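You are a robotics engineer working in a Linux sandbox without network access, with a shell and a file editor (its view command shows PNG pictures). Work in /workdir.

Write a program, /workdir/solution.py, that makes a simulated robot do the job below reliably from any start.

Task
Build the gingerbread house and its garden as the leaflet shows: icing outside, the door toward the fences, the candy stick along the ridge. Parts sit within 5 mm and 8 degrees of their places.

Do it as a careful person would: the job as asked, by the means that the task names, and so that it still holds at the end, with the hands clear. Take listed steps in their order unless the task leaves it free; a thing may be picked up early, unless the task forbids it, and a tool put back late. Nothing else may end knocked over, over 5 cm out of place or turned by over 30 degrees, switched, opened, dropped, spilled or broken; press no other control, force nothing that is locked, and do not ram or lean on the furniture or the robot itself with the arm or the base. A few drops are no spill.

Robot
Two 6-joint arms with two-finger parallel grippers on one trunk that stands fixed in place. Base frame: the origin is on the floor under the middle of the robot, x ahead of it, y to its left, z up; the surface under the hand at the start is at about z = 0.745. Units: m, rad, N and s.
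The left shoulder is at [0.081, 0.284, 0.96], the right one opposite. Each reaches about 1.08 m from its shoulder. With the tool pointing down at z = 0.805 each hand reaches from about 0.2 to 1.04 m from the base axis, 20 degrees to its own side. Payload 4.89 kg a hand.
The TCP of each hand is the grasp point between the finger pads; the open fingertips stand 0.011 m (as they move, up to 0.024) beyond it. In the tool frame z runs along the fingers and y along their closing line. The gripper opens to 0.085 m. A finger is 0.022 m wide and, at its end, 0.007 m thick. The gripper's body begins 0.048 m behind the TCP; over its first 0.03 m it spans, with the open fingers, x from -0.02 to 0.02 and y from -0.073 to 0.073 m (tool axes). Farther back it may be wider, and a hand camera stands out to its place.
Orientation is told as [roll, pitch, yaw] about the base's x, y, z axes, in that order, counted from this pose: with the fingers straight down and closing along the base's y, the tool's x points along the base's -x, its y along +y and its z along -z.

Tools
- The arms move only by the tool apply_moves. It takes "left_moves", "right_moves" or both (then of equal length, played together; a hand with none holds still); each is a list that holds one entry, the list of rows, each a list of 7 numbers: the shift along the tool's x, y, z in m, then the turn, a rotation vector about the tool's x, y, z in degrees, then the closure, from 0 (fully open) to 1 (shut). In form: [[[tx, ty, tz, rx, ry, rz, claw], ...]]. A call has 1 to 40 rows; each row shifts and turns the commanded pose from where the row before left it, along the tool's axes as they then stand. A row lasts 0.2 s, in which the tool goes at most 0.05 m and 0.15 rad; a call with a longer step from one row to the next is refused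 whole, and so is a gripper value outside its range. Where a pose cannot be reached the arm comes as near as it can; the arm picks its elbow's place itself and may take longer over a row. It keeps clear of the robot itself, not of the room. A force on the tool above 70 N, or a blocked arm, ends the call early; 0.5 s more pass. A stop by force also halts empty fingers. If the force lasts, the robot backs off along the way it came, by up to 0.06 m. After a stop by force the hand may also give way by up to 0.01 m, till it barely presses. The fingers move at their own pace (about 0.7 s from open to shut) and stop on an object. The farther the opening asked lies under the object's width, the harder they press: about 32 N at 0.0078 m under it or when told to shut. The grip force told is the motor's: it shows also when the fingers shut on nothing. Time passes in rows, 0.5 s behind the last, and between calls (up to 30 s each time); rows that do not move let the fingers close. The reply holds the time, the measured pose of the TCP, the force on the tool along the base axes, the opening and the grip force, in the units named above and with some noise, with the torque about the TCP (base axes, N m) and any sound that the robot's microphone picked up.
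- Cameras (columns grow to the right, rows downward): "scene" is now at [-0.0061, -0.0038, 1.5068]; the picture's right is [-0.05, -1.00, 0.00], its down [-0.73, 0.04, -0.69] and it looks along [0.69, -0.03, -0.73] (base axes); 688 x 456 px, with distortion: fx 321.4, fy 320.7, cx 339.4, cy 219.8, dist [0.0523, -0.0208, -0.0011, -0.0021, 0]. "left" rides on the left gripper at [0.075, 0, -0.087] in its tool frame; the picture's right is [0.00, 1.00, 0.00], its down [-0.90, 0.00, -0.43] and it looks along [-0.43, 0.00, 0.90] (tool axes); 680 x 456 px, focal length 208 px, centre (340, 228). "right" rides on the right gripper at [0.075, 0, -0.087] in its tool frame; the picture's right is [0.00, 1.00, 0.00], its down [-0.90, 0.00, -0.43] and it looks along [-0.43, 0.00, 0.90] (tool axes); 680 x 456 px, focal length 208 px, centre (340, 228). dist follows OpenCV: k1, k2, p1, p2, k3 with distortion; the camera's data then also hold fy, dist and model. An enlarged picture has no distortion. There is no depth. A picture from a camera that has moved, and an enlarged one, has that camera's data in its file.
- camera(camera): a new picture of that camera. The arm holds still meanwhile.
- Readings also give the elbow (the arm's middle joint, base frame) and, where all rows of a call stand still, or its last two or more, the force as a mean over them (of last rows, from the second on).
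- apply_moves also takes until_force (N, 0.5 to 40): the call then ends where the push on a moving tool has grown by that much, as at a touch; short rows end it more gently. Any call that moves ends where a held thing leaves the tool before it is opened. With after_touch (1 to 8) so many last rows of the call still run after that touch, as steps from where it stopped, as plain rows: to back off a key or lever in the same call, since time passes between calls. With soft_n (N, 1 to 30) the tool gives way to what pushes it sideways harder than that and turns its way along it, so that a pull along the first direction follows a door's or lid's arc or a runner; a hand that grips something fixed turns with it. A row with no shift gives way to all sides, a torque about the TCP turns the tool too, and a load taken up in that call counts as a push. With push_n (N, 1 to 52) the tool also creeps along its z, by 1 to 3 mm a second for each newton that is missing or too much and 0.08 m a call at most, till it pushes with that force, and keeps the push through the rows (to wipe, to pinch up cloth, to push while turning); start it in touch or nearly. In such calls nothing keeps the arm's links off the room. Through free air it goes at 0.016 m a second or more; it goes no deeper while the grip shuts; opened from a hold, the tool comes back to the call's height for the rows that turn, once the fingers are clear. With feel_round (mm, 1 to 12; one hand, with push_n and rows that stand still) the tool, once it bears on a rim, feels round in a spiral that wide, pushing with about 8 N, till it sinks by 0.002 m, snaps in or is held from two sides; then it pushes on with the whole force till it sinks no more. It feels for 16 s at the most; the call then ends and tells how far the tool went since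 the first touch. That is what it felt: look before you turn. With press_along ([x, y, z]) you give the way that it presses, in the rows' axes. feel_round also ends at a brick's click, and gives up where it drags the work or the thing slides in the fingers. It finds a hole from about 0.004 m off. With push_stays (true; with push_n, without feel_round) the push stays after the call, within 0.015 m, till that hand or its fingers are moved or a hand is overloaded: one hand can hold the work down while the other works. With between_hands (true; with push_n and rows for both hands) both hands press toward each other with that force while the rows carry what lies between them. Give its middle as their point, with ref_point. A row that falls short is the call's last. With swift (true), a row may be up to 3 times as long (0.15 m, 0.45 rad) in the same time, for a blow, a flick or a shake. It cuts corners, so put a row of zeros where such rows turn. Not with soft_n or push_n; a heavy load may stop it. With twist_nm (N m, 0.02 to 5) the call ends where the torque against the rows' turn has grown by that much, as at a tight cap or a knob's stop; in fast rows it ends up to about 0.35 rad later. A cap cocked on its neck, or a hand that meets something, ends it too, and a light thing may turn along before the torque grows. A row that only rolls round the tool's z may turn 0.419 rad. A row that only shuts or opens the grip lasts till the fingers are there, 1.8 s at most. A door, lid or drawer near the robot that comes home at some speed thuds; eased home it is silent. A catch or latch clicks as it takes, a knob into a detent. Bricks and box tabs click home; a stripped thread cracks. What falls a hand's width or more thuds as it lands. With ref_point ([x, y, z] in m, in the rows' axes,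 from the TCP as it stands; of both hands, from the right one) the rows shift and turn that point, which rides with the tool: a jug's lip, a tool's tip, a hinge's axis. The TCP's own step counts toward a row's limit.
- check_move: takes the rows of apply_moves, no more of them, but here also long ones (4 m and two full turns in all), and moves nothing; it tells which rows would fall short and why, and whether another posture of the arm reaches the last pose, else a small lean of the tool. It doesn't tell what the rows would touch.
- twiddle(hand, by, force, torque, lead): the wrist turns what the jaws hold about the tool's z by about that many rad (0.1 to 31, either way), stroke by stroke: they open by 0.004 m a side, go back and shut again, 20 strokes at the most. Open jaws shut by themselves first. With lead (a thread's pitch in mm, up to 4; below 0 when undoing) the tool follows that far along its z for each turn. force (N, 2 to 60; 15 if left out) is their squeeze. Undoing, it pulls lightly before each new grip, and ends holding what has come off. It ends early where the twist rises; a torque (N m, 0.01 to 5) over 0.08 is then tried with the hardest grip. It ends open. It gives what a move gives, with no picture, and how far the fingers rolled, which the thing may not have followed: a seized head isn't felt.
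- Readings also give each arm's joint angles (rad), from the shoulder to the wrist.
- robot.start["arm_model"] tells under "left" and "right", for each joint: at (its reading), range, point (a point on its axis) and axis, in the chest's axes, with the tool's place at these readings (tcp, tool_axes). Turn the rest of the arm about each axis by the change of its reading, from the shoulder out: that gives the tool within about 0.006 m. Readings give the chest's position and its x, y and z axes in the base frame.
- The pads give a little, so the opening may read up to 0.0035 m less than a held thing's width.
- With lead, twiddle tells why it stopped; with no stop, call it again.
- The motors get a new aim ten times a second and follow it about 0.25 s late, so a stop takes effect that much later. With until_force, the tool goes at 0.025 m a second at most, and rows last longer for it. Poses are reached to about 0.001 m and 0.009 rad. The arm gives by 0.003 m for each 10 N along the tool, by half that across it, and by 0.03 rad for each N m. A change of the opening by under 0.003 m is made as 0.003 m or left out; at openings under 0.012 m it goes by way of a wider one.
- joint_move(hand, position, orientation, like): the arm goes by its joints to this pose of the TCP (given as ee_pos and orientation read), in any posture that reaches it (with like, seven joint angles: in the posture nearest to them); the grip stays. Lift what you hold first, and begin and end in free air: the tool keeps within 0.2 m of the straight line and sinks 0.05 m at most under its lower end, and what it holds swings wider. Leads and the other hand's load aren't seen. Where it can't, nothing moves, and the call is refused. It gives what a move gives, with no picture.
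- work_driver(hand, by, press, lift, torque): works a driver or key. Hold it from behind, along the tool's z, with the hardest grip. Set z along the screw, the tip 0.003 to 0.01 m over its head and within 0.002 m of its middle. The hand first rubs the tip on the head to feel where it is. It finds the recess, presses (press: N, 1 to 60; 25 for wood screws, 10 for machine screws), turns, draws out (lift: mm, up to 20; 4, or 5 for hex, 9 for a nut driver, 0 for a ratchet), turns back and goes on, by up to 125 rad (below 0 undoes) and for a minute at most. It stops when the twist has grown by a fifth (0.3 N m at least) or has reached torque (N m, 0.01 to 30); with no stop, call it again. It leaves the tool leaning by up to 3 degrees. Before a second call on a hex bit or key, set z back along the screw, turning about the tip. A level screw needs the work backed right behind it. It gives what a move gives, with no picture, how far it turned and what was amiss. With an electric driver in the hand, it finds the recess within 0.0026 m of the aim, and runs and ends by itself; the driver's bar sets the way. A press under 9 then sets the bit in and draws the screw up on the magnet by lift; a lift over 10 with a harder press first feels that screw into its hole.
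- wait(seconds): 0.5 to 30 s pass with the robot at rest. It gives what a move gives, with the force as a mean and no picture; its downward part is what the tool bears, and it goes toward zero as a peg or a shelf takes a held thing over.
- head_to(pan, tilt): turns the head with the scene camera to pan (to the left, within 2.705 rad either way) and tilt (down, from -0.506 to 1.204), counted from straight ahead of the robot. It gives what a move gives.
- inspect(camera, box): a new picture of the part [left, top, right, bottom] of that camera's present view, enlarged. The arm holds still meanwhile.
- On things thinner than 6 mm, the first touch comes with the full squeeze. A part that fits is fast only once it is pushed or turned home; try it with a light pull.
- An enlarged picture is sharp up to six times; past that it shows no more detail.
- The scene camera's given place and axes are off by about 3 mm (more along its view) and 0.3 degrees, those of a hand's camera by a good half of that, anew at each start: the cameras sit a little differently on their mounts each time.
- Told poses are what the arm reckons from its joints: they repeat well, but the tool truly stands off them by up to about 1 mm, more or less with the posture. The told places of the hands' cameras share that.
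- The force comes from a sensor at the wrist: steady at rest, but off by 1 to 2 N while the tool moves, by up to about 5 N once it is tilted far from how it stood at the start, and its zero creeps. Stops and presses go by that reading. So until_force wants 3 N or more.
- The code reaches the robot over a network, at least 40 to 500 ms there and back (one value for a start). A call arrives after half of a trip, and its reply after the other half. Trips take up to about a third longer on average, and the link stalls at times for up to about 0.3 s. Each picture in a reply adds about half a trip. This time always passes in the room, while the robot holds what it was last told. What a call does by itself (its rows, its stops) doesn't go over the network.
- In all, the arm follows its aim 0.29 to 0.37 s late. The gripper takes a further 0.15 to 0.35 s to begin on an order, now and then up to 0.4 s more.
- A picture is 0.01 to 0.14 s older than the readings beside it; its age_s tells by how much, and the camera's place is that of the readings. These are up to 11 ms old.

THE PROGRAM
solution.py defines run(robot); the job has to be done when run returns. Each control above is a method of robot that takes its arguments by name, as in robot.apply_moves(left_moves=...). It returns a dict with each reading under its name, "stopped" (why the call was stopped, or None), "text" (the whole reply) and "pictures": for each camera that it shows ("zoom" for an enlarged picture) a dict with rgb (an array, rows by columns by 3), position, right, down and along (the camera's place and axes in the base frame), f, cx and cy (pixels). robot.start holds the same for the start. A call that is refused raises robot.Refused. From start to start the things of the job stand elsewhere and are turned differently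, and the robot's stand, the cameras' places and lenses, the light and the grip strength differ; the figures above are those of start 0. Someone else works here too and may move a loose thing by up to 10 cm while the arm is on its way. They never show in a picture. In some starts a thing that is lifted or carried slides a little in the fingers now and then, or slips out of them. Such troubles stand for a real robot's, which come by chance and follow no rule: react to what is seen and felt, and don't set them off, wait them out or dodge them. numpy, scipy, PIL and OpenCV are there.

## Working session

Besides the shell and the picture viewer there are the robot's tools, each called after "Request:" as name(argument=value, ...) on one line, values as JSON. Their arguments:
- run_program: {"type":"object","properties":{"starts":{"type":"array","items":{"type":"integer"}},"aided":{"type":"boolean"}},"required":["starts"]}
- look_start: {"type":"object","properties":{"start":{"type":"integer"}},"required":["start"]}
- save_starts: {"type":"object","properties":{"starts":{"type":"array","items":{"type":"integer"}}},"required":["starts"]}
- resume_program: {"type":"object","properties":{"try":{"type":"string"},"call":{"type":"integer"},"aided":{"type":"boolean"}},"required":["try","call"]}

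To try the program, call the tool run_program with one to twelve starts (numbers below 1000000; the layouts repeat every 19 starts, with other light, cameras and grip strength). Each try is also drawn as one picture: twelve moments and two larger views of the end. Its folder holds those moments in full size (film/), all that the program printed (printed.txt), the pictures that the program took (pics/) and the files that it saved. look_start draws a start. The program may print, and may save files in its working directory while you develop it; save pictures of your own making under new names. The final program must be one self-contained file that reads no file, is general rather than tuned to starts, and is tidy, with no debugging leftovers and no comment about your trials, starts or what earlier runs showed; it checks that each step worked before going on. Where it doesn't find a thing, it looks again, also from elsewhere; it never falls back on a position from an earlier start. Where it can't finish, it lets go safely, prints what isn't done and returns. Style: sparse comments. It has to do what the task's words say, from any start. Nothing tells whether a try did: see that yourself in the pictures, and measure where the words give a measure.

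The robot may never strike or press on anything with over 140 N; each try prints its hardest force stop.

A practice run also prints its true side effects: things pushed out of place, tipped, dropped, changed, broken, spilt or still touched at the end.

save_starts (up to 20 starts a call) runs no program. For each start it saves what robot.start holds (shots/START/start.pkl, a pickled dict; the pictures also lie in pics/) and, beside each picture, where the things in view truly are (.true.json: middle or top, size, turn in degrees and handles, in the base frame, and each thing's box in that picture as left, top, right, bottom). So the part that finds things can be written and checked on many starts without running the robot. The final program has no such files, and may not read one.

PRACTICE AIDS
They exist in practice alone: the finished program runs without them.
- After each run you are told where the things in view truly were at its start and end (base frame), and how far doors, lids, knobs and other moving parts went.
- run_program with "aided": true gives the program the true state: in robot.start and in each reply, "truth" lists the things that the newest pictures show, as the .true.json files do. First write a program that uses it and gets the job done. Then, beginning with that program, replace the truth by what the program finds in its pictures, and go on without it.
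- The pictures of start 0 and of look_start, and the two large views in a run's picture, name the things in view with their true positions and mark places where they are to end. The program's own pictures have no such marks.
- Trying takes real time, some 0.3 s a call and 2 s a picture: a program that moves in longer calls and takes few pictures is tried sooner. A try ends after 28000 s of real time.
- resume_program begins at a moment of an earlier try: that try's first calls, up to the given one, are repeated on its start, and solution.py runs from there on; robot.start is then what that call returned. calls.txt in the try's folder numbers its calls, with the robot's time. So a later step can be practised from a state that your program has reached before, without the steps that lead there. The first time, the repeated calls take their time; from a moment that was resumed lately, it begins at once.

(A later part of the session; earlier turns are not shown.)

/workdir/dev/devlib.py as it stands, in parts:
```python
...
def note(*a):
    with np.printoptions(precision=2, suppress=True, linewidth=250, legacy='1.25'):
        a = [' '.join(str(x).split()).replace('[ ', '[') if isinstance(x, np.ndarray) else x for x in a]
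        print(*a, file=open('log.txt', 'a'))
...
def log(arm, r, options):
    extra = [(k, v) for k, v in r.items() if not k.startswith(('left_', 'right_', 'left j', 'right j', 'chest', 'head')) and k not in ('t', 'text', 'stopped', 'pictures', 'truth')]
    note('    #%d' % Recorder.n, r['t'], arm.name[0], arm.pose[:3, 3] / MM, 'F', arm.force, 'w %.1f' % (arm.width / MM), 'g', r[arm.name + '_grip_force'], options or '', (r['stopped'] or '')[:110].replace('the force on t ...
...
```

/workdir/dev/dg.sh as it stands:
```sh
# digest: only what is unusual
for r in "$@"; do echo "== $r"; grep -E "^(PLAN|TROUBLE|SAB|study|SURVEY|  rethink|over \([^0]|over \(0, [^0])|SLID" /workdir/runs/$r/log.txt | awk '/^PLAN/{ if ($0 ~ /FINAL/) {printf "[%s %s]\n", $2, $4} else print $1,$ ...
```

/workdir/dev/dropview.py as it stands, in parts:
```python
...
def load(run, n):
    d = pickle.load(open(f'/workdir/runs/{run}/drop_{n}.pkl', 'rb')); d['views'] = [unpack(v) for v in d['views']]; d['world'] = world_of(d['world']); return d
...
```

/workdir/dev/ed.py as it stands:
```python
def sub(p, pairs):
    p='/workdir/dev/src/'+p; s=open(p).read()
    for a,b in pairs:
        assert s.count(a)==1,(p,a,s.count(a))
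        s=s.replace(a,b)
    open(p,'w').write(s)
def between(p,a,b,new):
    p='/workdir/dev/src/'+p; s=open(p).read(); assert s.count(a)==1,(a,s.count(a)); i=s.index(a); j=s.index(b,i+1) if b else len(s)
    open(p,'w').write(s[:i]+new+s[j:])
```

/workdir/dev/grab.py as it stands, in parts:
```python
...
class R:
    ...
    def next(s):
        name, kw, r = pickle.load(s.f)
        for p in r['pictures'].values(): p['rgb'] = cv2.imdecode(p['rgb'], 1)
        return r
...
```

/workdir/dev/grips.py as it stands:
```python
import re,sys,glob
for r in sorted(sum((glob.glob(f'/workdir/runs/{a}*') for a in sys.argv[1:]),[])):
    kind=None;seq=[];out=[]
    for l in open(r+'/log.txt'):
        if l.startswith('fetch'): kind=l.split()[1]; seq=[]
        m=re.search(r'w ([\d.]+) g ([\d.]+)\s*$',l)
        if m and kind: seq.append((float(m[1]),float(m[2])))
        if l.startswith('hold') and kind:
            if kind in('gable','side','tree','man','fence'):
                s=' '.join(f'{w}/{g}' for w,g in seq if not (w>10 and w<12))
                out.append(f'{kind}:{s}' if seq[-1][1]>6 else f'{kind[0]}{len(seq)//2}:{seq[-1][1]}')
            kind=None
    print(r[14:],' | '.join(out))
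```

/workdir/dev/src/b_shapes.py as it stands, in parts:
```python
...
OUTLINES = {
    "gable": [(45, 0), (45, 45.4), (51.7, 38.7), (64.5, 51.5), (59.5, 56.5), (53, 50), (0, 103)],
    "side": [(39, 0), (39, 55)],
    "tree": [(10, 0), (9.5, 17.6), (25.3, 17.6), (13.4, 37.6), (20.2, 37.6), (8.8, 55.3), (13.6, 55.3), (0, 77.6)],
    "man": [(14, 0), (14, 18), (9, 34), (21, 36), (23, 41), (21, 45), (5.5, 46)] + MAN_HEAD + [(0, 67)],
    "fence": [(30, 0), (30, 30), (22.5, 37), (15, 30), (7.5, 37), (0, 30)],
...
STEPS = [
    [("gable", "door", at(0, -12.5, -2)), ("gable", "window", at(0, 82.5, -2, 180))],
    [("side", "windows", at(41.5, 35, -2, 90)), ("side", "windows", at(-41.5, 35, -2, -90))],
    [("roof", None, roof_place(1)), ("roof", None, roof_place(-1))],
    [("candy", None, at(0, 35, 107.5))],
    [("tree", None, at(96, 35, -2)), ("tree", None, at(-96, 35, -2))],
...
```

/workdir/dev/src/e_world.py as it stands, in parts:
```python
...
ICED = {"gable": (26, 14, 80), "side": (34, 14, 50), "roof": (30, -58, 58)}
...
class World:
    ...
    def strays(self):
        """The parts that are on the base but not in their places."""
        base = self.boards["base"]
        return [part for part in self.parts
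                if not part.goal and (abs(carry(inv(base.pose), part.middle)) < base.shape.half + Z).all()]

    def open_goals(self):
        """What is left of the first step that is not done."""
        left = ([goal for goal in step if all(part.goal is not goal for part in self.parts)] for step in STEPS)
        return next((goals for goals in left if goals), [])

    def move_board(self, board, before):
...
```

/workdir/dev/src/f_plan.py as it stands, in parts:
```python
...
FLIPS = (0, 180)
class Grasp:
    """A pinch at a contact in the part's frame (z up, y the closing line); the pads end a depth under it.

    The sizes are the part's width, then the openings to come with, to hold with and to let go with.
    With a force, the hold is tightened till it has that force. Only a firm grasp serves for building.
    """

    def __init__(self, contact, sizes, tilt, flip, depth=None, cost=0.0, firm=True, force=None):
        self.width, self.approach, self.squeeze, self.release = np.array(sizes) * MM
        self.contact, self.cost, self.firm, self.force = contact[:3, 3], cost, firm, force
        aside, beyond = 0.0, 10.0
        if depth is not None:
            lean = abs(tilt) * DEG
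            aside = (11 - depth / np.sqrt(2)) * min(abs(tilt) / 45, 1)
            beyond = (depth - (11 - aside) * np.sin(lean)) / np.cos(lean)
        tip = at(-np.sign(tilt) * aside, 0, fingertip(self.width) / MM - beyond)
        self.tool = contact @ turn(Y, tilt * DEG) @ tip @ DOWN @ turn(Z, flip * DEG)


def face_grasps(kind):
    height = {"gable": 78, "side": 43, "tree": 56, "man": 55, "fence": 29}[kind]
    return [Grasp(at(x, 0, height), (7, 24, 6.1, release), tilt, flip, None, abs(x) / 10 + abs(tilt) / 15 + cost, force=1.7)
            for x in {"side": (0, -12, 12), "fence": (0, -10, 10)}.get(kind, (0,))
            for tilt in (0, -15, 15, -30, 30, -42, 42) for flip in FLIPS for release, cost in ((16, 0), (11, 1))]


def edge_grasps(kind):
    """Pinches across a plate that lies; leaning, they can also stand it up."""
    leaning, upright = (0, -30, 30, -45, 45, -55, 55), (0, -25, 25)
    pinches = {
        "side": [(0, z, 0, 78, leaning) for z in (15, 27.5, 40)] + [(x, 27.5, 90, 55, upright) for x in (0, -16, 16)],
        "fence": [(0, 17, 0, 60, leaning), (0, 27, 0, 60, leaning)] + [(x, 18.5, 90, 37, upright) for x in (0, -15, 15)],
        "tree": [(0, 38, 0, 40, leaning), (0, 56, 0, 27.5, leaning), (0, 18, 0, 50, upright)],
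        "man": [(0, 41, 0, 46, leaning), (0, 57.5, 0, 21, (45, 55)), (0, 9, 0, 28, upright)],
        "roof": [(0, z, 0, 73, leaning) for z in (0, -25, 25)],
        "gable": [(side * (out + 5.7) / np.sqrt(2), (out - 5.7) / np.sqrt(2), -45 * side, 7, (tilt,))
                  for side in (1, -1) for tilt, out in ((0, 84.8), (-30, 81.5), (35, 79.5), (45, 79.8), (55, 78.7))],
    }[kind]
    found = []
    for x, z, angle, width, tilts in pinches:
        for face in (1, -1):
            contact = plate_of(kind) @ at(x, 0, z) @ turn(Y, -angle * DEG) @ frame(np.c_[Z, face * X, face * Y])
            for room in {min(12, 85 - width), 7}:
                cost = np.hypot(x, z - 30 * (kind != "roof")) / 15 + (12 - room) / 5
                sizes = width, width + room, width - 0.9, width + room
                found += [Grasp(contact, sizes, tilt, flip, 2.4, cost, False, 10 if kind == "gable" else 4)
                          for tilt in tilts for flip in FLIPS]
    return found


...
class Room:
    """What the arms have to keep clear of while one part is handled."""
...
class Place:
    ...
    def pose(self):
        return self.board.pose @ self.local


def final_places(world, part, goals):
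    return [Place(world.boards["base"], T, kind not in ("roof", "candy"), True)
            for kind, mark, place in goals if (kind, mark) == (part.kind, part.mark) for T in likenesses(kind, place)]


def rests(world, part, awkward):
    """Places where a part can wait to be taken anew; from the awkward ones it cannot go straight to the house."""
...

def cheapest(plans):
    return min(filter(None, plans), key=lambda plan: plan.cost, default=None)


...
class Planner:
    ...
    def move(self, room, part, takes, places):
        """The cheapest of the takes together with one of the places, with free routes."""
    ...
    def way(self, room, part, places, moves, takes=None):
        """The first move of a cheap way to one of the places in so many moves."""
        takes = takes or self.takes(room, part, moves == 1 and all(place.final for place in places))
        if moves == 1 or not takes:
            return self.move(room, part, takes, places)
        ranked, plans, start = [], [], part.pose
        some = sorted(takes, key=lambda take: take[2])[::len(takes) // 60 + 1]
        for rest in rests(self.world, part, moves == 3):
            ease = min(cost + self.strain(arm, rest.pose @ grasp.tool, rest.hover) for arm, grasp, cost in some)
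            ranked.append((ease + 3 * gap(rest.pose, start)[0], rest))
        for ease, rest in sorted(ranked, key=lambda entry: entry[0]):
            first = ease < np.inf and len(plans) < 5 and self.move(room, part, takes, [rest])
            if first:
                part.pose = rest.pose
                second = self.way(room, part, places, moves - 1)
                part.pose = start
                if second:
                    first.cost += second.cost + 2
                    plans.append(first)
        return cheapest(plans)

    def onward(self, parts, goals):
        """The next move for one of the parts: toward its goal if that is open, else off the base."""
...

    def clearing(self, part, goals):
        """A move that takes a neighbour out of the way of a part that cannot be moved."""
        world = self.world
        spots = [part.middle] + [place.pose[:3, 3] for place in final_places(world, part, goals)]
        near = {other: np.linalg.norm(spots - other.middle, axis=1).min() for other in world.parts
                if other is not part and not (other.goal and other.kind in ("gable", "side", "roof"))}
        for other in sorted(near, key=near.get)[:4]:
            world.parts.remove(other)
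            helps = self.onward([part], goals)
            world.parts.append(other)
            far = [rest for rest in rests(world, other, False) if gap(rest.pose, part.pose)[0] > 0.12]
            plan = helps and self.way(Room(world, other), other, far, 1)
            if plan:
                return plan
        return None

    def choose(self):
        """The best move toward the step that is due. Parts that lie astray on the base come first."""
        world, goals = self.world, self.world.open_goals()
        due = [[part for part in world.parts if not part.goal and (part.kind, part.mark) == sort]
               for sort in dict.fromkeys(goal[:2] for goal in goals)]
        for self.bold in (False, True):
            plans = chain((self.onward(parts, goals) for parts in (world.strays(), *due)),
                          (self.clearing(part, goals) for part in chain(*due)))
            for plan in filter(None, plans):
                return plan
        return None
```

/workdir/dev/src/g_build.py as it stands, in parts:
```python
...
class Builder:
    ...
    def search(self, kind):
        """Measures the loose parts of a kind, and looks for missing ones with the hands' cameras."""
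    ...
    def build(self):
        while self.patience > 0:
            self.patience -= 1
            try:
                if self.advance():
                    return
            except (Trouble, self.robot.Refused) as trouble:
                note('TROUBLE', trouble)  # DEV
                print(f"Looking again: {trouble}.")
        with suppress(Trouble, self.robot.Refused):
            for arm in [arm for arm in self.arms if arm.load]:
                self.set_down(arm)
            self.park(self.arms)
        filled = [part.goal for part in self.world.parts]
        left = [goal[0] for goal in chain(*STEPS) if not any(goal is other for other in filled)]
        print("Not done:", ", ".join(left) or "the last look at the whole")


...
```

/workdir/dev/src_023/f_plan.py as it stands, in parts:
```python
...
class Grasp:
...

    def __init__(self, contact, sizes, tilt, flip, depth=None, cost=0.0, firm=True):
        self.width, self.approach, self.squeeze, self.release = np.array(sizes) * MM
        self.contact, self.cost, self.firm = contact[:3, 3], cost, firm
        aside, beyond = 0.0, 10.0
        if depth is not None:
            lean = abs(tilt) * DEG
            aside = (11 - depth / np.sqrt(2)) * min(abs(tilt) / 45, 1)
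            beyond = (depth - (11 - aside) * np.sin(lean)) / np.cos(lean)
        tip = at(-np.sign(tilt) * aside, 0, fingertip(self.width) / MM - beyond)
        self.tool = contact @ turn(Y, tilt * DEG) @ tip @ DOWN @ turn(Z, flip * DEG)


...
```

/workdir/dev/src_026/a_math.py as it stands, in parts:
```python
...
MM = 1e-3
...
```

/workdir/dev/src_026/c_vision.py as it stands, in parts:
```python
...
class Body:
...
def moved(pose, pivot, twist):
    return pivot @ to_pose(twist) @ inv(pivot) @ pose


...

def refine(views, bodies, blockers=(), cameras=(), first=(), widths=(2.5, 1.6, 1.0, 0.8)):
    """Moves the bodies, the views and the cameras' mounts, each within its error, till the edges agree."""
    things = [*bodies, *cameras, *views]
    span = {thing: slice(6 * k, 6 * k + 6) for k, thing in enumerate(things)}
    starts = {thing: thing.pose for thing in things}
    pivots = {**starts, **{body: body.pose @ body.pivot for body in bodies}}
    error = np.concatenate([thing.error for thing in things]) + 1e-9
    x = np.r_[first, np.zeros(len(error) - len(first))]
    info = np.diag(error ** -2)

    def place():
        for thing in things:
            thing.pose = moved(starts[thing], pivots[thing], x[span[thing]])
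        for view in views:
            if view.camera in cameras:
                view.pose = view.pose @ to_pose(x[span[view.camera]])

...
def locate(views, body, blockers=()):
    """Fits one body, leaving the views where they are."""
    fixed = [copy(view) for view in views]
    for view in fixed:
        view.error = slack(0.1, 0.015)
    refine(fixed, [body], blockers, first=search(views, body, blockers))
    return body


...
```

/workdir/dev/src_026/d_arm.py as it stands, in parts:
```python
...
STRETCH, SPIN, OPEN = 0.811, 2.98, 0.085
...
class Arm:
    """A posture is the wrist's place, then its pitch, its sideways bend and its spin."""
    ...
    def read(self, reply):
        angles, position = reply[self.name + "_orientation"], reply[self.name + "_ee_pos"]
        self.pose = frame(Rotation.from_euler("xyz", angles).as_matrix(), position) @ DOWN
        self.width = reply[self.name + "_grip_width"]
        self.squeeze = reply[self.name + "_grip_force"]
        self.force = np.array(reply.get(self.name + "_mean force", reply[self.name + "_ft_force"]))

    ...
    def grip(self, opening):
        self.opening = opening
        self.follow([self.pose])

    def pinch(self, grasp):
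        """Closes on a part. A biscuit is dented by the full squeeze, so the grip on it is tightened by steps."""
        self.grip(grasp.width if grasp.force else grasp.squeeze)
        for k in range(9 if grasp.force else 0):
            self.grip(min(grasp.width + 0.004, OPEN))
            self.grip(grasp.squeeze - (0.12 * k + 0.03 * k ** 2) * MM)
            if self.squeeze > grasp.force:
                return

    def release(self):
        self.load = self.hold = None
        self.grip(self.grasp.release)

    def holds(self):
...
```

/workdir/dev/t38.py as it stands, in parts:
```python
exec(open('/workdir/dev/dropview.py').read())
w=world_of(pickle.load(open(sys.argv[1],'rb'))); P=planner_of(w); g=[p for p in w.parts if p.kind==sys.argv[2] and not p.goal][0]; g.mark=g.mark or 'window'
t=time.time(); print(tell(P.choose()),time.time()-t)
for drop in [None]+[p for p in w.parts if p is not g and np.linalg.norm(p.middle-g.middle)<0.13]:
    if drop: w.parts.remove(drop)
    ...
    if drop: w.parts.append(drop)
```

```bash
cd /workdir; python3 - <<'E'
import re,sys,glob,collections
rows=collections.defaultdict(list)
for r in sorted(sum((glob.glob(f'/workdir/runs/{a}*') for a in ('021','022','024','025','026')),[])):
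    kind=None;seq=[]
    for l in open(r+'/log.txt'):
        if l.startswith('fetch'): kind=l.split()[1]; seq=[]
        m=re.search(r' ([\d.]+) ([lr]) \[.*w ([\d.]+) g ([\d.]+)\s*$',l)
        if m and kind: seq.append((float(m[3]),float(m[4]),float(m[1]),m[2]))
        if l.startswith('hold') and kind:
            if kind in('gable','side','tree','man','fence'):
                i=[k for k,s in enumerate(seq) if s[0]<9][0]; s=seq[i:]
                rows[r[14:]].append(f"{kind[0]}{s[0][3]} {s[0][0]}/{s[0][1]} "+' '.join(f"({a[0]}){b[0]}/{b[1]}" for a,b in zip(s[1::2],s[2::2])))
            kind=None
for k in ('021_start4','022_start10','022_start6','022_start8','024_start6','026_start16','026_start17'): print(k,'\n   '+'\n   '.join(rows[k]))
E
grep -n -i -E "grip|claw" dev/ex8.py dev/ex9.py | head -20
```

```text
021_start4 
   gl 6.7/1.7 (10.7)6.7/3.9
   gl 7.0/0.1 (11.1)6.7/0.9 (10.7)6.7/3.4
   sl 7.0/0.1 (11.1)6.7/1.1 (10.7)6.7/3.2
   sl 7.0/0.0 (11.1)6.7/0.8 (10.7)6.7/2.5
   tl 7.0/0.0 (11.1)6.7/1.2 (10.7)6.7/3.0
   tl 7.8/0.1 (10.4)6.7/4.3
   ml 7.0/0.1 (11.1)6.7/0.0 (10.7)6.7/2.9
   fr 6.7/2.1 (10.7)6.7/4.1
   fl 7.8/0.0 (10.4)6.7/3.3
022_start10 
   gl 7.0/0.9 (10.9)6.7/2.4
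   gl 7.7/0.1 (10.2)7.0/0.4 (10.9)6.7/1.3 (10.9)6.7/2.7
   sl 7.7/0.1 (11.5)6.1/19.7
   sl 8.0/0.1 (10.9)6.7/2.3
   tl 7.7/0.2 (10.2)6.7/4.3
   tl 7.0/0.1 (11.2)6.7/0.1 (10.9)6.7/2.7
   ml 7.7/0.2 (10.9)6.7/3.8
   fr 7.0/0.7 (11.2)6.7/1.6 (10.9)6.7/3.0
   fl 8.0/0.0 (10.9)6.7/2.1
022_start6 
   gl 7.2/0.0 (11.3)6.7/1.9
   gl 7.7/0.0 (10.3)6.7/1.9
   sl 7.7/0.3 (10.3)6.7/4.5
   sl 7.7/1.7 (11.3)5.5/25.3
022_start8 
   gl 7.2/0.1 (11.3)6.7/1.4 (10.7)6.7/2.9
   gl 7.2/0.0 (11.3)6.7/0.5 (10.7)6.7/2.4
   sl 7.2/0.2 (11.3)6.7/0.3 (10.7)6.7/1.7 (10.7)6.7/3.2
   sl 7.2/0.0 (11.3)7.2/0.8 (10.7)6.7/2.7
   tl 7.2/0.0 (11.3)6.7/0.2 (10.7)6.7/2.3
   tl 7.5/0.1 (10.7)6.7/4.0
   ml 7.5/0.0 (11.6)7.2/0.3 (11.3)6.7/2.0
   fr 7.5/0.1 (10.7)6.7/3.1
   fl 8.1/0.0 (10.7)6.7/2.4
024_start6 
   gl 7.2/0.0 (11.3)6.7/2.0
   gl 7.7/0.1 (10.3)6.7/1.8
   sl 7.7/0.0 (10.3)6.7/4.7
   sr 7.7/0.0 (10.8)6.7/3.9
   tr 6.7/2.6 (10.8)6.7/3.4
   tl 6.7/1.2 (10.8)6.7/3.4
   ml 7.7/0.1 (10.3)6.7/3.2
026_start16 
   gl 7.6/0.0 (10.4)7.2/0.3 (11.2)6.8/1.7 (10.8)6.8/1.5 (10.8)6.8/2.0
   gl 7.2/0.1 (11.6)6.8/0.0 (11.2)6.8/1.4 (10.8)6.8/2.4
   gl 7.6/0.2 (10.4)7.6/2.3 (11.2)7.2/15.7
   gl 6.8/0.4 (10.8)6.8/1.7 (10.8)6.8/2.3
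   sl 7.6/0.1 (10.4)6.8/1.2 (10.8)6.8/2.5
   sl 7.6/0.0 (10.4)6.4/15.3
   sl 8.0/0.1 (10.8)6.8/1.5 (10.8)6.8/1.9
   sl 7.6/0.0 (10.4)6.8/14.2
   tl 8.0/0.0 (10.8)6.8/2.2
026_start17 
   gl 7.1/0.0 (11.2)6.8/1.1 (10.9)6.8/2.4
   gl 7.7/0.0 (10.4)6.8/2.0
   sl 7.7/0.0 (10.4)6.8/1.6 (10.9)6.8/2.5
   sl 7.7/0.1 (10.4)6.8/0.4 (10.9)6.8/0.8 (10.9)6.8/2.3
   tl 7.7/0.0 (10.4)6.8/16.3
   tl 6.8/1.5 (10.9)6.8/2.4
   ml 7.7/0.0 (10.9)6.8/3.3
   fr 7.7/0.0 (10.9)6.8/1.6 (10.9)6.8/2.5
   fr 7.1/0.1 (11.6)6.8/0.4 (10.9)6.8/1.9
dev/ex8.py:26:            arm.grip(grasp.width - under * MM); g.append((under, round(arm.width / MM, 1), arm.squeeze))
dev/ex8.py:27:            if not again: arm.grip(grasp.width + 0.007)
dev/ex8.py:28:        arm.grip(grasp.release); arm.opening = grasp.approach; arm.rise(rise, 0.008)
dev/ex9.py:16:                arm.grip(first * MM); a = rd(arm); arm.grip(second * MM); g.append('%s:%s>%s:%s' % (first, a, second, rd(arm))); arm.grip(0.014)
dev/ex9.py:20:                arm.read(robot.apply_moves(**{arm.name + '_moves': [rows]})); g.append('ramp %s:%s' % (asked, rd(arm))); arm.grip(0.014)
dev/ex9.py:24:                arm.grip((0.014, 0.022)[k - 2]); arm.grip(asked * MM); res.append('%s:%s' % (asked, rd(arm)))
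dev/ex9.py:26:        arm.grip(grasp.release); arm.opening = grasp.approach; arm.rise(rise, 0.008)
```

```bash
cd /workdir; python3 - <<'E'
exec(open('/workdir/dev/ed.py').read())
between('d_arm.py','    def pinch(self, grasp):','    def release(self):','''    def pinch(self, grasp):
        """Closes on a part. The full squeeze crushes a biscuit, so the fingers feel their way onto it."""
        if grasp.squeeze:
            return self.grip(grasp.squeeze)
        self.grip(grasp.width + 0.5 * MM)
        for _ in range(7):
            closed = self.width
            self.grip(min(closed + 4 * MM, OPEN))
            self.grip(closed - 0.7 * MM)
            if self.squeeze > 1.6 or self.width < grasp.width - 3.6 * MM:
                return

''')
sub('f_plan.py',[('''    With a force, the hold is tightened till it has that force. Only a firm grasp serves for building.
''','''    Without an opening to hold with, the part is held lightly. Only a firm grasp serves for building.
'''),
('cost=0.0, firm=True, force=None):','cost=0.0, firm=True):'),
('self.contact, self.cost, self.firm, self.force = contact[:3, 3], cost, firm, force','self.contact, self.cost, self.firm = contact[:3, 3], cost, firm'),
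('(7, 24, 6.1, release), tilt, flip, None, abs(x) / 10 + abs(tilt) / 15 + cost, force=1.7)','(7, 24, 0, release), tilt, flip, None, abs(x) / 10 + abs(tilt) / 15 + cost)'),
('''                sizes = width, width + room, width - 0.9, width + room
                found += [Grasp(contact, sizes, tilt, flip, 2.4, cost, False, 10 if kind == "gable" else 4)
                          for tilt in tilts for flip in FLIPS]
''','''                sizes = width, width + room, 0, width + room
                found += [Grasp(contact, sizes, tilt, flip, 2.4, cost, False) for tilt in tilts for flip in FLIPS]
''')])
between('f_plan.py','    def clearing(self, part, goals):','    def choose(self):','''    def clearing(self, part, goals):
        """A move that takes a neighbour out of the way of a part that cannot be moved."""
        world, fallback = self.world, None
        spots = [part.middle] + [place.pose[:3, 3] for place in final_places(world, part, goals)]

        def distance(pose):
            return np.linalg.norm(spots - pose[:3, 3], axis=1).min()

        near = [other for other in world.parts if other is not part and distance(other.pose) < 0.16
                and not (other.goal and other.kind in ICED)]
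        for other in sorted(near, key=lambda other: distance(other.pose))[:5]:
            far = [rest for rest in rests(world, other, False) if distance(rest.pose) > distance(other.pose) + 0.03]
            far.sort(key=lambda rest: -distance(rest.pose))
            early = final_places(world, other, world.unfilled()) if other.kind in OUTLINES and not other.goal else []
            room, start = Room(world, other), other.pose
            takes = self.takes(room, other, False)
            plan = self.move(room, other, takes, far[:len(far) // 2 + 1]) or self.move(room, other, takes, far + early)
            if plan:
                other.pose, fallback = plan.place.pose, fallback or plan
                helps = self.onward([part], goals)
                other.pose = start
                if helps:
                    return plan
        return fallback if self.bold else None

''')
sub('e_world.py',[('''    def open_goals(self):
        """What is left of the first step that is not done."""
        left = ([goal for goal in step if all(part.goal is not goal for part in self.parts)] for step in STEPS)
        return next((goals for goals in left if goals), [])
''','''    def unfilled(self, steps=STEPS):
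        return [goal for goal in chain(*steps) if all(part.goal is not goal for part in self.parts)]

    def open_goals(self):
        """What is left of the first step that is not done."""
        return next(filter(None, (self.unfilled([step]) for step in STEPS)), [])
''')])
sub('g_build.py',[('''        filled = [part.goal for part in self.world.parts]
        left = [goal[0] for goal in chain(*STEPS) if not any(goal is other for other in filled)]
        print("Not done:", ", ".join(left) or "the last look at the whole")
''','''        print("Not done:", ", ".join(goal[0] for goal in self.world.unfilled()) or "the last look at the whole")
''')])
E
python3 dev/t38.py /tmp/w.pkl gable | head -1
cat > dev/sab.py <<'E'


SAB = dict(done=set(), armed=False, rng=None)
_put, _follow = Builder.put, Arm.follow
def put(self, plan):
    if SAB['rng'] is None: SAB['rng'] = np.random.default_rng(int(abs(self.robot.start['left_ee_pos'][0]) * 1e5) + 1)
    if self.most not in SAB['done']:
        SAB['done'].add(self.most); SAB['armed'] = SAB['rng'].random() < P_DROP.get(plan.part.kind, 0)
    return _put(self, plan)
def follow(self, poses, **options):
    if SAB['armed'] and self.load and len(poses) > 4:
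        SAB['armed'] = False; k = SAB['rng'].integers(1, len(poses))
        _follow(self, poses[:k]); self.opening = self.grasp.approach
        note('SABOTAGE', self.load.kind, k, len(poses), (self.pose @ self.hold)[:3, 3] / MM)
        _follow(self, [self.pose] + poses[k:k + 2]); return True
    return _follow(self, poses, **options)
Builder.put, Arm.follow = put, follow
STEPS[:] = [s for s in ([g for g in step if g[0] in P_DROP] for step in STEPS) if s]
E
cat > dev/mks.sh <<'E'
# mks.sh "dict(gable=1)"
cd /workdir; (echo; echo "P_DROP = $1"; cat dev/sab.py) > /tmp/sab.py; sh dev/mk.sh /tmp/sab.py
E
sh dev/mks.sh "dict(gable=1)"
```

```text
tree right 0.1 [  0.     0.    70.25   0.   180.     0.  ] 0.007 0.024 FINAL [96. 35. -2.  0.  0.  0.] [8, 0] 2.7839667797088623
```

```bash
cd /workdir; python3 - <<'E'
exec(open('/workdir/dev/ed.py').read())
sub('f_plan.py',[('''            plan = self.move(room, other, takes, far[:len(far) // 2 + 1]) or self.move(room, other, takes, far + early)
''','''            plan = first(self.move(room, other, takes, places) for places in (far[:len(far) // 3], far, early))
'''),
('''def cheapest(plans):''','''def first(options):
    return next(filter(None, options), None)


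def cheapest(plans):'''),
('''            first = ease < np.inf and len(plans) < 5 and self.move(room, part, takes, [rest])
            if first:''','''            plan = ease < np.inf and len(plans) < 5 and self.move(room, part, takes, [rest])
            if plan:'''),
('''                    first.cost += second.cost + 2
                    plans.append(first)''','''                    plan.cost += second.cost + 2
                    plans.append(plan)'''),
('''            plans = chain((self.onward(parts, goals) for parts in (world.strays(), *due)),
                          (self.clearing(part, goals) for part in chain(*due)))
            for plan in filter(None, plans):
                return plan
''','''            plan = (first(self.onward(parts, goals) for parts in (world.strays(), *due))
                    or first(self.clearing(part, goals) for part in chain(*due)))
            if plan:
                return plan
''')])
sub('c_vision.py',[('first=(), widths','start=(), widths'),('x = np.r_[first, np.zeros(len(error) - len(first))]','x = np.r_[start, np.zeros(len(error) - len(start))]'),('first=search(','start=search(')])
E
python3 dev/t38.py /tmp/w.pkl gable | head -1; sh dev/mks.sh "dict(gable=1)"
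```

```text
tree right 0.1 [  0.     0.    70.25   0.   180.     0.  ] 0.007 0.024 FINAL [96. 35. -2.  0.  0.  0.] [8, 0] 2.8705837726593018
```

Request:
run_program(starts=[101,102,103,104])

```text
start 101: the program ran to its end; ended at 916 s after 562 calls; force stops 0; side effects: none; picture: runs/027_start101/film.png
truly, at the start (base frame, m): slotted house base middle [0.753, -0.065, 0.753], turned -92.0 degrees; door gable middle [0.705, 0.316, 0.802], turned -87.0 degrees; window gable middle [0.77, 0.319, 0.802], turned -87.0 degrees; gingerbread side middle [0.64, 0.313, 0.778], turned -87.0 degrees; gingerbread side middle [0.575, 0.31, 0.778], turned -87.0 degrees; gingerbread tree middle [0.777, 0.184, 0.79], turned -87.0 degrees; gingerbread tree middle [0.712, 0.181, 0.79], turned -87.0 degrees; red lollipop middle [0.57, 0.183, 0.764], turned -126.0 degrees; red lollipop middle [0.687, 0.157, 0.762], turned -148.0 degrees; gingerbread man middle [0.647, 0.178, 0.784], turned -87.0 degrees; gingerbread fence middle [0.544, -0.301, 0.769], turned -86.0 degrees; gingerbread fence middle [0.551, -0.405, 0.769], turned -86.0 degrees; gingerbread roof middle [0.661, -0.289, 0.761], turned -87.0 degrees; gingerbread roof middle [0.685, -0.378, 0.761], turned -86.0 degrees; candy stick middle [0.69, -0.454, 0.765], turned -86.0 degrees; gable board middle [0.673, 0.264, 0.753], turned -87.0 degrees
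truly, at the end (base frame, m): slotted house base middle [0.753, -0.065, 0.753], turned -92.0 degrees; door gable middle [0.812, 0.163, 0.759], turned -118.0 degrees; window gable middle [0.836, -0.068, 0.8], turned 89.0 degrees; gingerbread side middle [0.64, 0.313, 0.778], turned -87.0 degrees; gingerbread side middle [0.575, 0.31, 0.778], turned -87.0 degrees; gingerbread tree middle [0.706, 0.317, 0.79], turned -87.0 degrees; gingerbread tree middle [0.711, 0.181, 0.79], turned -87.0 degrees; red lollipop middle [0.569, 0.183, 0.763], turned -126.0 degrees; red lollipop middle [0.686, 0.157, 0.762], turned -148.0 degrees; gingerbread man middle [0.647, 0.178, 0.784], turned -87.0 degrees; gingerbread fence middle [0.544, -0.301, 0.769], turned -86.0 degrees; gingerbread fence middle [0.551, -0.405, 0.769], turned -86.0 degrees; gingerbread roof middle [0.661, -0.289, 0.761], turned -87.0 degrees; gingerbread roof middle [0.685, -0.378, 0.761], turned -86.0 degrees; candy stick middle [0.69, -0.454, 0.765], turned -86.0 degrees; roof board middle [0.638, -0.354, 0.755], turned -86.0 degrees
Looking again: the grip missed.
Looking again: a gable slipped out of the fingers.
Looking again: the fingers met something.
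Looking again: the fingers met something.
Looking again: a gable slipped out of the fingers.
Looking again: a gable slipped out of the fingers.
Looking again: a gable slipped out of the fingers.
Looking again: a gable slipped out of the fingers.
Looking again: a gable slipped out of the fingers.
Looking again: the fingers met something.
Looking again: the fingers met something.
Looking again: a gable slipped out of the fingers.
Looking again: a gable slipped out of the fingers.
Looking again: a gable slipped out of the fingers.
Not done: gable

start 102: the program ran to its end; ended at 351 s after 202 calls; force stops 0; side effects: none; picture: runs/027_start102/film.png
truly, at the start (base frame, m): slotted house base middle [0.744, -0.119, 0.753], turned -90.0 degrees; door gable middle [0.742, 0.239, 0.802], turned -94.0 degrees; window gable middle [0.807, 0.233, 0.802], turned -94.0 degrees; gingerbread side middle [0.677, 0.244, 0.778], turned -94.0 degrees; gingerbread side middle [0.612, 0.249, 0.778], turned -94.0 degrees; gingerbread tree middle [0.796, 0.099, 0.79], turned -94.0 degrees; gingerbread tree middle [0.731, 0.104, 0.79], turned -94.0 degrees; red lollipop middle [0.605, 0.159, 0.78], turned -94.0 degrees; red lollipop middle [0.629, 0.112, 0.762], turned 4.0 degrees; gingerbread man middle [0.666, 0.109, 0.784], turned -94.0 degrees; gingerbread fence middle [0.588, -0.34, 0.769], turned -91.0 degrees; gingerbread fence middle [0.587, -0.445, 0.769], turned -91.0 degrees; gingerbread roof middle [0.723, -0.324, 0.761], turned -91.0 degrees; gingerbread roof middle [0.722, -0.429, 0.761], turned -91.0 degrees; candy stick middle [0.721, -0.505, 0.765], turned -91.0 degrees; gable board middle [0.703, 0.191, 0.753], turned -94.0 degrees
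truly, at the end (base frame, m): slotted house base middle [0.744, -0.119, 0.753], turned -90.0 degrees; door gable middle [0.731, -0.118, 0.8], turned -90.0 degrees; window gable middle [0.886, 0.05, 0.783], turned -132.0 degrees; gingerbread side middle [0.677, 0.244, 0.778], turned -94.0 degrees; gingerbread side middle [0.612, 0.249, 0.778], turned -94.0 degrees; gingerbread tree middle [0.741, 0.239, 0.79], turned -94.0 degrees; gingerbread tree middle [0.731, 0.104, 0.79], turned -94.0 degrees; red lollipop middle [0.605, 0.159, 0.78], turned -94.0 degrees; red lollipop middle [0.63, 0.113, 0.762], turned 4.0 degrees; gingerbread man middle [0.666, 0.109, 0.784], turned -94.0 degrees; gingerbread fence middle [0.588, -0.34, 0.769], turned -91.0 degrees; gingerbread fence middle [0.587, -0.445, 0.769], turned -91.0 degrees; gingerbread roof middle [0.723, -0.324, 0.761], turned -91.0 degrees; gingerbread roof middle [0.722, -0.429, 0.761], turned -91.0 degrees; candy stick middle [0.721, -0.505, 0.765], turned -91.0 degrees; roof board middle [0.677, -0.401, 0.755], turned -91.0 degrees
Looking again: a gable slipped out of the fingers.
Looking again: a gable slipped out of the fingers.
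Looking again: no part was found that can be moved on.
Looking again: no part was found that can be moved on.
Looking again: no part was found that can be moved on.
Not done: gable

start 103: the program did not end by itself; ended at 5840 s after 2574 calls; force stops 0; side effects: gb man is still touched; picture: runs/027_start103/film.png
truly, at the start (base frame, m): slotted house base middle [0.646, -0.031, 0.753], turned 4.0 degrees; door gable middle [0.685, 0.295, 0.802], turned -90.0 degrees; window gable middle [0.75, 0.295, 0.802], turned -90.0 degrees; gingerbread side middle [0.62, 0.295, 0.778], turned -90.0 degrees; gingerbread side middle [0.555, 0.295, 0.778], turned -90.0 degrees; gingerbread tree middle [0.75, 0.16, 0.79], turned -90.0 degrees; gingerbread tree middle [0.685, 0.16, 0.79], turned -90.0 degrees; red lollipop middle [0.656, 0.113, 0.762], turned 172.0 degrees; red lollipop middle [0.5, 0.103, 0.756], turned -140.0 degrees; gingerbread man middle [0.62, 0.16, 0.784], turned -90.0 degrees; gingerbread fence middle [0.561, -0.26, 0.769], turned -90.0 degrees; gingerbread fence middle [0.56, -0.365, 0.769], turned -90.0 degrees; gingerbread roof middle [0.696, -0.242, 0.761], turned -90.0 degrees; gingerbread roof middle [0.695, -0.347, 0.761], turned -90.0 degrees; candy stick middle [0.695, -0.423, 0.765], turned -90.0 degrees; gable board middle [0.65, 0.245, 0.753], turned -90.0 degrees
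truly, at the end (base frame, m): slotted house base middle [0.646, -0.031, 0.753], turned 4.0 degrees; door gable middle [0.621, 0.046, 0.764], turned -7.0 degrees; window gable middle [0.749, 0.299, 0.802], turned -90.0 degrees; gingerbread side middle [0.619, 0.299, 0.778], turned -90.0 degrees; gingerbread side middle [0.554, 0.3, 0.778], turned -90.0 degrees; gingerbread tree middle [0.748, 0.164, 0.79], turned -90.0 degrees; gingerbread tree middle [0.683, 0.164, 0.79], turned -90.0 degrees; red lollipop middle [0.667, 0.332, 0.763], turned -52.0 degrees; red lollipop middle [0.695, 0.249, 0.764], turned 102.0 degrees; gingerbread man middle [0.618, 0.165, 0.785], turned -91.0 degrees; gingerbread fence middle [0.561, -0.26, 0.769], turned -90.0 degrees; gingerbread fence middle [0.56, -0.365, 0.769], turned -90.0 degrees; gingerbread roof middle [0.696, -0.242, 0.761], turned -90.0 degrees; gingerbread roof middle [0.695, -0.347, 0.761], turned -90.0 degrees; candy stick middle [0.695, -0.423, 0.765], turned -90.0 degrees; gable board middle [0.649, 0.249, 0.753], turned -90.0 degrees
Looking again: a gable slipped out of the fingers.
Looking again: a gable slipped out of the fingers.
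Looking again: the grip missed.

start 104: the program ran to its end; ended at 431 s after 242 calls; force stops 0; side effects: gb front is still touched; picture: runs/027_start104/film.png
truly, at the start (base frame, m): slotted house base middle [0.756, -0.078, 0.753], turned 179.0 degrees; door gable middle [0.735, 0.245, 0.802], turned -90.0 degrees; window gable middle [0.8, 0.245, 0.802], turned -90.0 degrees; gingerbread side middle [0.67, 0.245, 0.778], turned -90.0 degrees; gingerbread side middle [0.605, 0.245, 0.778], turned -90.0 degrees; gingerbread tree middle [0.8, 0.11, 0.79], turned -90.0 degrees; gingerbread tree middle [0.735, 0.11, 0.79], turned -90.0 degrees; red lollipop middle [0.621, 0.142, 0.763], turned 115.0 degrees; red lollipop middle [0.575, 0.077, 0.762], turned 158.0 degrees; gingerbread man middle [0.67, 0.11, 0.784], turned -90.0 degrees; gingerbread fence middle [0.622, -0.313, 0.769], turned -90.0 degrees; gingerbread fence middle [0.622, -0.418, 0.769], turned -90.0 degrees; gingerbread roof middle [0.757, -0.295, 0.761], turned -90.0 degrees; gingerbread roof middle [0.757, -0.4, 0.761], turned -90.0 degrees; candy stick middle [0.756, -0.476, 0.765], turned -90.0 degrees; gable board middle [0.7, 0.195, 0.753], turned -90.0 degrees
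truly, at the end (base frame, m): slotted house base middle [0.756, -0.078, 0.753], turned 179.0 degrees; door gable middle [0.573, 0.417, 0.867], turned -8.0 degrees; window gable middle [0.753, -0.161, 0.8], turned -1.0 degrees; gingerbread side middle [0.67, 0.245, 0.778], turned -90.0 degrees; gingerbread side middle [0.605, 0.245, 0.778], turned -90.0 degrees; gingerbread tree middle [0.8, 0.11, 0.79], turned -90.0 degrees; gingerbread tree middle [0.735, 0.11, 0.79], turned -90.0 degrees; red lollipop middle [0.621, 0.142, 0.763], turned 114.0 degrees; red lollipop middle [0.575, 0.077, 0.762], turned 158.0 degrees; gingerbread man middle [0.67, 0.11, 0.784], turned -90.0 degrees; gingerbread fence middle [0.622, -0.313, 0.769], turned -90.0 degrees; gingerbread fence middle [0.622, -0.418, 0.769], turned -90.0 degrees; gingerbread roof middle [0.757, -0.295, 0.761], turned -90.0 degrees; gingerbread roof middle [0.757, -0.4, 0.761], turned -90.0 degrees; candy stick middle [0.756, -0.476, 0.765], turned -90.0 degrees; gable board middle [0.7, 0.195, 0.753], turned -90.0 degrees
Looking again: a gable slipped out of the fingers.
Looking again: no part was found that can be moved on.
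Looking again: a gable slipped out of the fingers.
Looking again: there is no room for the fingers.
Looking again: there is no free way for the arm.
Looking again: there is no free way for the arm.
Looking again: there is no free way for the arm.
Looking again: there is no free way for the arm.
Looking again: there is no free way for the arm.
Not done: gable
```

```bash
cd /workdir; W=600 sh dev/dg.sh 027_start101 027_start102 027_start104 | cut -c1-420; W=700 sh dev/dg.sh 027_start103 | head -8; python3 dev/grips.py 027; tail -5 runs/027_start103/printed.txt
```

```text
== 027_start101
SURVEY missing {} placed 0;[gable 0.0]
TROUBLE the grip missed;SURVEY missing {} placed 0;[gable 0.0]
SABOTAGE gable 10 20 [722.36 126.71 850.69]
TROUBLE a gable slipped out of the fingers;SURVEY missing {} placed 0;study gable [765.29 109.23 764.24] | 0.85 0.96;PLAN gable left 23.1 rest [0, 0]
TROUBLE the fingers met something;SURVEY missing {} placed 0;study gable [765.31 109.21 764.2 | 0.85 0.96;PLAN gable left 23.1 rest [0, 0]
TROUBLE the fingers met something;SURVEY missing {} placed 0;study gable [765.22 109.32 764.1 | 0.89 0.96;[gable 1.4];slid [2.37 0.8 0.51 SLID;slid [2.19 0.3 0.47 high;PLAN tree left 0.1 rest [8, 0];PLAN gable left 12.9 rest [45, 60]
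TROUBLE a gable slipped out of the fingers;SURVEY missing {} placed 1;study gable [772.94 127.04 760.48] | 0.89 0.97;PLAN gable left 10.7 rest [40, 60]
TROUBLE a gable slipped out of the fingers;SURVEY missing {} placed 1;study gable [779.35 141.57 760.97] | 0.85 0.98;PLAN gable left 10.3 rest [36, 60]
TROUBLE a gable slipped out of the fingers;SURVEY missing {} placed 1;study gable [788.02 152.23 763.98] | 0.87 0.98;PLAN gable left 10.2 rest [35, 60]
TROUBLE a gable slipped out of the fingers;SURVEY missing {} placed 1;study gable [791.8 184.78 764.25] | 0.9 0.94;PLAN gable left 12.3 rest [45, 60]
TROUBLE a gable slipped out of the fingers;SURVEY missing {} placed 1;study gable [798.42 196.94 761.3 | 0.89 0.96;PLAN gable left 21.3 rest [15, 0]
TROUBLE the fingers met something;SURVEY missing {} placed 1;study gable [798.76 197.06 761.06] | 0.9 0.96;PLAN gable left 21.4 rest [15, 0]
TROUBLE the fingers met something;SURVEY missing {} placed 1;study gable [798.9 196.65 761.07] | 0.89 0.96;PLAN gable left 22.1 rest [25, 30]
TROUBLE a gable slipped out of the fingers;SURVEY missing {} placed 1;study gable [805.67 193.9 759.79] | 0.9 0.95;PLAN gable left 22.2 rest [21, 30]
TROUBLE a gable slipped out of the fingers;SURVEY missing {} placed 1;study gable [808.59 174.83 759.05] | 0.87 0.94;PLAN gable left 21.2 rest [14, 0]
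TROUBLE a gable slipped out of the fingers;

== 027_start102
SURVEY missing {} placed 0;[gable 0.0]
SABOTAGE gable 13 19 [735.21 -12.26 806.59]
TROUBLE a gable slipped out of the fingers;SURVEY missing {} placed 0;  rethink gable 0.12 0.04 -> 0.18 0.2 [62.01 39.56 52.39 -99.63 -60.51 136.03];study gable [485.65 -456.57 791.75] | 0.18 0.2;  rethink gable 0.2 0.69 -> 0.85 0.94 [-26.59 -0.12 78.94 5.85 110.13 0.67];study gable [735.55 -12.82 812.13] | 0.85 0.94;[gable 0.0];[gable 2.3]
SABOTAGE gable 11 33 [841.52 111.62 861.91]
TROUBLE a gable slipped out of the fingers;SURVEY missing {} placed 1;  rethink gable 0.1 0.03 -> 0.08 0.14 [-5.82 50.73 68.23 0.85 143.77 -64.34];study gable [486.64 -458.15 788.29] | 0.08 0.14;study gable [749.82 240.21 804.56] | 0.3 0.0;study gable [887.51 49.54 781.83] | 0.79 0.98;PLAN tree left 0.0 rest [0, 0]
TROUBLE no part was found that can be moved on;SURVEY missing {} placed 1
TROUBLE no part was found that can be moved on;SURVEY missing {} placed 1
TROUBLE no part was found that can be moved on;

== 027_start104
SURVEY missing {} placed 0;[gable 0.0]
SABOTAGE gable 15 17 [755.7 -42.38 782.99]
TROUBLE a gable slipped out of the fingers;SURVEY missing {} placed 0;  rethink gable 0.11 0.04 -> 0.05 0.1 [-13.77 67.13 35.65 32.4 -81.53 143.77];study gable [479.5 -458.8 780.04] | 0.11 0.04;study gable [762.8 -94.68 763.75] | 0.93 0.96;[gable 1.4]
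TROUBLE no part was found that can be moved on;SURVEY missing {} placed 1;PLAN gable left 23.2 rest [0, 0]
SABOTAGE gable 23 38 [638.65 -22.24 787.03]
TROUBLE a gable slipped out of the fingers;SURVEY missing {} placed 1;  rethink gable 0.08 0.03 -> 0.02 0.12 [-16.46 67.52 13.29 47.3 15.21 -17.1 ];study gable [474.43 -453.16 780.63] | 0.08 0.03;study gable [683.43 4.82 763.19] | 0.87 0.98;PLAN gable left 21.0 rest [0, 0];slid [-2.63 15.3 0.9 SLID;slid [-5.98 27.59 2.53 high;slid [1.5 10.75 1.99 SLID;PLAN gable left 22.8 rest [0, 0];slid [2.96 15.09 0.37 SLID;slid [
TROUBLE there is no room for the fingers;SURVEY missing {} placed 1
TROUBLE there is no free way for the arm;SURVEY missing {} placed 1
TROUBLE there is no free way for the arm;SURVEY missing {} placed 1
TROUBLE there is no free way for the arm;SURVEY missing {} placed 1
TROUBLE there is no free way for the arm;SURVEY missing {} placed 1
TROUBLE there is no free way for the arm;

== 027_start103
SURVEY missing {} placed 0;[gable 0.0]
SABOTAGE gable 16 22 [656.93 50.34 784.36]
TROUBLE a gable slipped out of the fingers;SURVEY missing {} placed 0;study gable [637.46 3.93 764. | 0.86 0.93;PLAN gable left 12.9 rest [45, 60]
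TROUBLE a gable slipped out of the fingers;SURVEY missing {} placed 0;study gable [626.8 55.1 763.53] | 0.97 798;study lollipop [499.35 104.21 755.84] | 0.86 278;study lollipop [652.8 118.87 761.15] | 0.87 228;PLAN man left 0.0 rest [0, 0];PLAN lollipop left 5.1 rest [4, 6];slid [2.54 0.7 0.56 SLID;PLAN lollipop right 2.2 rest [22, 26];PLAN lollipop left 0.2 rest [14, 4];study lollipop [692.71 250.14 764.67] | 0.85 270;PLAN man left 0.0 rest [0, 0];PLAN man left 0.0 rest [0, 0];PLAN man left 0.0 rest [0, 0];PLAN man left 0.0 rest [0, 0];PLAN man left 0.0 rest [0, 0];PLAN man left 0.0 rest [0, 0];PLAN man left 0.0 rest [0, 0];PLAN man left 0.0 rest [0, 0];PLAN man left 0.0 rest [0, 0];PLAN ma
TROUBLE the grip missed;SURVEY missing {} placed 0;study gable [620.38 46.8 763.92] | 0.94 844;PLAN man left 0.0 rest [0, 0];PLAN man left 0.0 rest [0, 0];PLAN man left 0.0 rest [0, 0];PLAN man left 0.0 rest [0, 0];PLAN man left 0.0 rest [0, 0];PLAN man left 0.0 rest [0, 0];PLAN man left 0.0 rest [0, 0];PLAN man left 0.0 rest [0, 0];PLAN man left 0.0 rest [0, 0];

027_start101 g2:1.7 | g2:1.9 | t3:2.8 | g7:1.5 | g7:1.4 | g4:1.7 | g6:2.3 | g3:1.7 | g7:1.3 | g7:1.5 | g7:0.9
027_start102 g2:3.4 | g2:3.7 | g2:3.4 | t2:3.5
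027_start103 g2:3.7 | g1:1.7 | m4:2.5 | m1:2.5 | m3:2.8 | m2:2.1 | m3:2.9 | m3:3.7 | m2:1.8 | m3:1.9 | m4:3.9 | m2:1.7 | m4:3.1 | m2:2.4 | m3:3.0 | m3:2.7 | m3:3.2 | m2:2.8 | m2:1.8 | m4:1.8 | m3:1.9 | m3:2.3 | m3:2.3 | m3:3.1 | m3:3.6 | m2:2.0 | m3:2.9 | m2:1.7 | m5:3.5 | m2:3.0 | m3:3.3 | m2:2.0 | m6:2.9 | m2:2.4 | m3:2.8 | m3:2.8 | m3:3.3 | m2:2.0 | m4:2.6 | m2:2.0 | m6:3.3 | m2:2.4 | m3:1.7 | m3:1.9 | m3:2.9 | m3:2.7 | m3:3.4 | m2:2.4 | m3:2.9 | m3:3.7 | m3:2.9 | m2:2.4 | m3:2.2 | m3:3.3 | m3:3.1 | m2:2.5 | m3:1.7 | m3:3.0 | m3:3.0 | m2:1.8 | m3:2.2 | m2:1.7 | m1:3.8 | m2:2.6 | m3:3.3 | m2:2.7 | m3:2.9 | m2:1.8 | m3:2.5 | m3:2.7
027_start104 g2:2.4 | g2:2.3 | g2:2.2 | g1:2.1 | g1:2.3
Looking again: a gable slipped out of the fingers.
Looking again: a gable slipped out of the fingers.
Looking again: the grip missed.
```

```bash
cd /workdir; grep -m1 -B22 "grip missed" runs/027_start101/log.txt | grep "#" | tail -19 | awk '{for(i=1;i<=NF;i++) if($i=="w") printf "%s/%s ", $(i+1), $(i+3)}'; echo; grep -m1 -B22 "grip missed" runs/027_start103/log.txt | grep "#" | tail -19 | awk '{for(i=1;i<=NF;i++) if($i=="w") printf "%s/%s ", $(i+1), $(i+3)}'; echo; grep -A26 -E "^PLAN gable left (12.9|10.7)" runs/027_start101/log.txt | grep "#" | awk '{for(i=1;i<=NF;i++) if($i=="w") printf "%s/%s ", $(i+1), $(i+3)}'; echo; grep -m2 -B3 "met something" runs/027_start101/log.txt | cut -c1-200;  grep -m1 -B7 "met something" runs/027_start101/log.txt | head -4 | cut -c1-200; ls -la --time-style=+%H:%M runs/027_start103/w*.pkl | awk '{print $6,$7}' | sed 's/runs.*\///' | sed -n '1,14p' | tr '\n' ' '; ls -la --time-style=+%H:%M runs/027_start10[124]/log.txt | awk '{print $6}'
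```

```text
24.0/0.0 24.0/0.2 7.9/0.0 12.0/0.1 7.9/0.1 12.0/0.1 7.9/0.0 12.0/0.0 7.9/0.0 12.0/0.0 7.6/0.1 12.0/0.1 7.6/0.2 11.5/0.1 7.6/0.1 11.5/0.1 7.2/0.1 24.0/0.1 24.0/0.0 
23.9/0.0 23.9/0.0 8.1/0.0 12.0/0.0 8.1/0.1 12.0/0.0 8.1/0.1 12.0/0.1 8.1/0.1 12.0/0.0 8.1/0.2 12.0/0.0 8.1/0.1 12.0/0.1 8.1/0.0 12.0/0.1 8.1/0.0 24.4/0.2 23.9/0.1 
18.7/0.1 18.7/0.1 18.7/0.1 18.7/0.1 7.6/0.0 11.5/0.1 7.6/0.7 11.5/0.0 7.6/0.6 11.5/0.0 7.6/1.1 11.5/0.1 7.6/1.3 11.5/0.1 7.6/0.7 11.5/0.0 7.6/1.6 11.2/0.1 7.6/1.5 7.6/1.1 6.7/0.2 18.7/0.0 18.7/0.0 18.7/0.1 18.7/0.1 7.9/0.2 12.0/0.0 7.6/0.1 11.5/0.0 7.6/0.2 11.5/0.1 7.6/0.9 11.5/0.1 7.6/0.4 11.2/0.0 7.6/0.8 11.2/0.1 7.6/1.5 11.2/0.0 7.6/1.4 7.6/1.7 6.7/0.1 
    #105 167.9 l [770.7 45.3 792.1] F [0. -0.7 1.4] w 18.7 g 0.0 {'until_force': 4} stopped in row 5 (left hand): TOUCH 
    #106 168.8 l [770.7 45.3 792.2] F [0.01 -0.81 0.76] w 18.7 g 0.1   
    #107 170.2 l [770.6 45.5 812. ] F [-0.2 -0.5 -0.3] w 18.7 g 0.0   
TROUBLE the fingers met something
--
    #129 212.1 l [771.1 46.7 791.9] F [0.3 -0.9 1.2] w 18.7 g 0.1 {'until_force': 4} stopped in row 5 (left hand): TOUCH 
    #130 213.0 l [771.1 46.7 791.9] F [-0.09 -0.68 0.95] w 18.7 g 0.1   
    #131 214.3 l [771. 46.6 811.7] F [-0.3 -0.4 -0.4] w 18.7 g 0.0   
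TROUBLE the fingers met something
    #100 163.8 l [771.5 45.7 806.2] F [-0.4 -0.6 0.3] w 18.7 g 0.1 {'until_force': 6}  
  board [0.07 -0.08 0.12 0. 0. 0.02] 0.98 1022 [-0. 0.54 0.02 0. ] [-0.89 -0.39 0.04 -0.04]
fetch gable [713.79 107.73 764.46 -70.15 67.75 -68.35] 0.81 0.95 600
    #104 166.4 l [771.7 45.5 793.6] F [-0.22 -0.56 0.15] w 18.7 g 0.0 {'until_force': 5}  
05:48 w028.pkl 05:49 w060.pkl 05:51 w102.pkl 08:07 w1020.pkl 08:13 w1054.pkl 08:19 w1087.pkl 08:26 w1125.pkl 08:33 w1157.pkl 08:40 w1191.pkl 08:47 w1224.pkl 08:54 w1264.pkl 09:01 w1297.pkl 09:08 w1332.pkl 09:15 w1366.pkl 06:09
05:54
05:57
```

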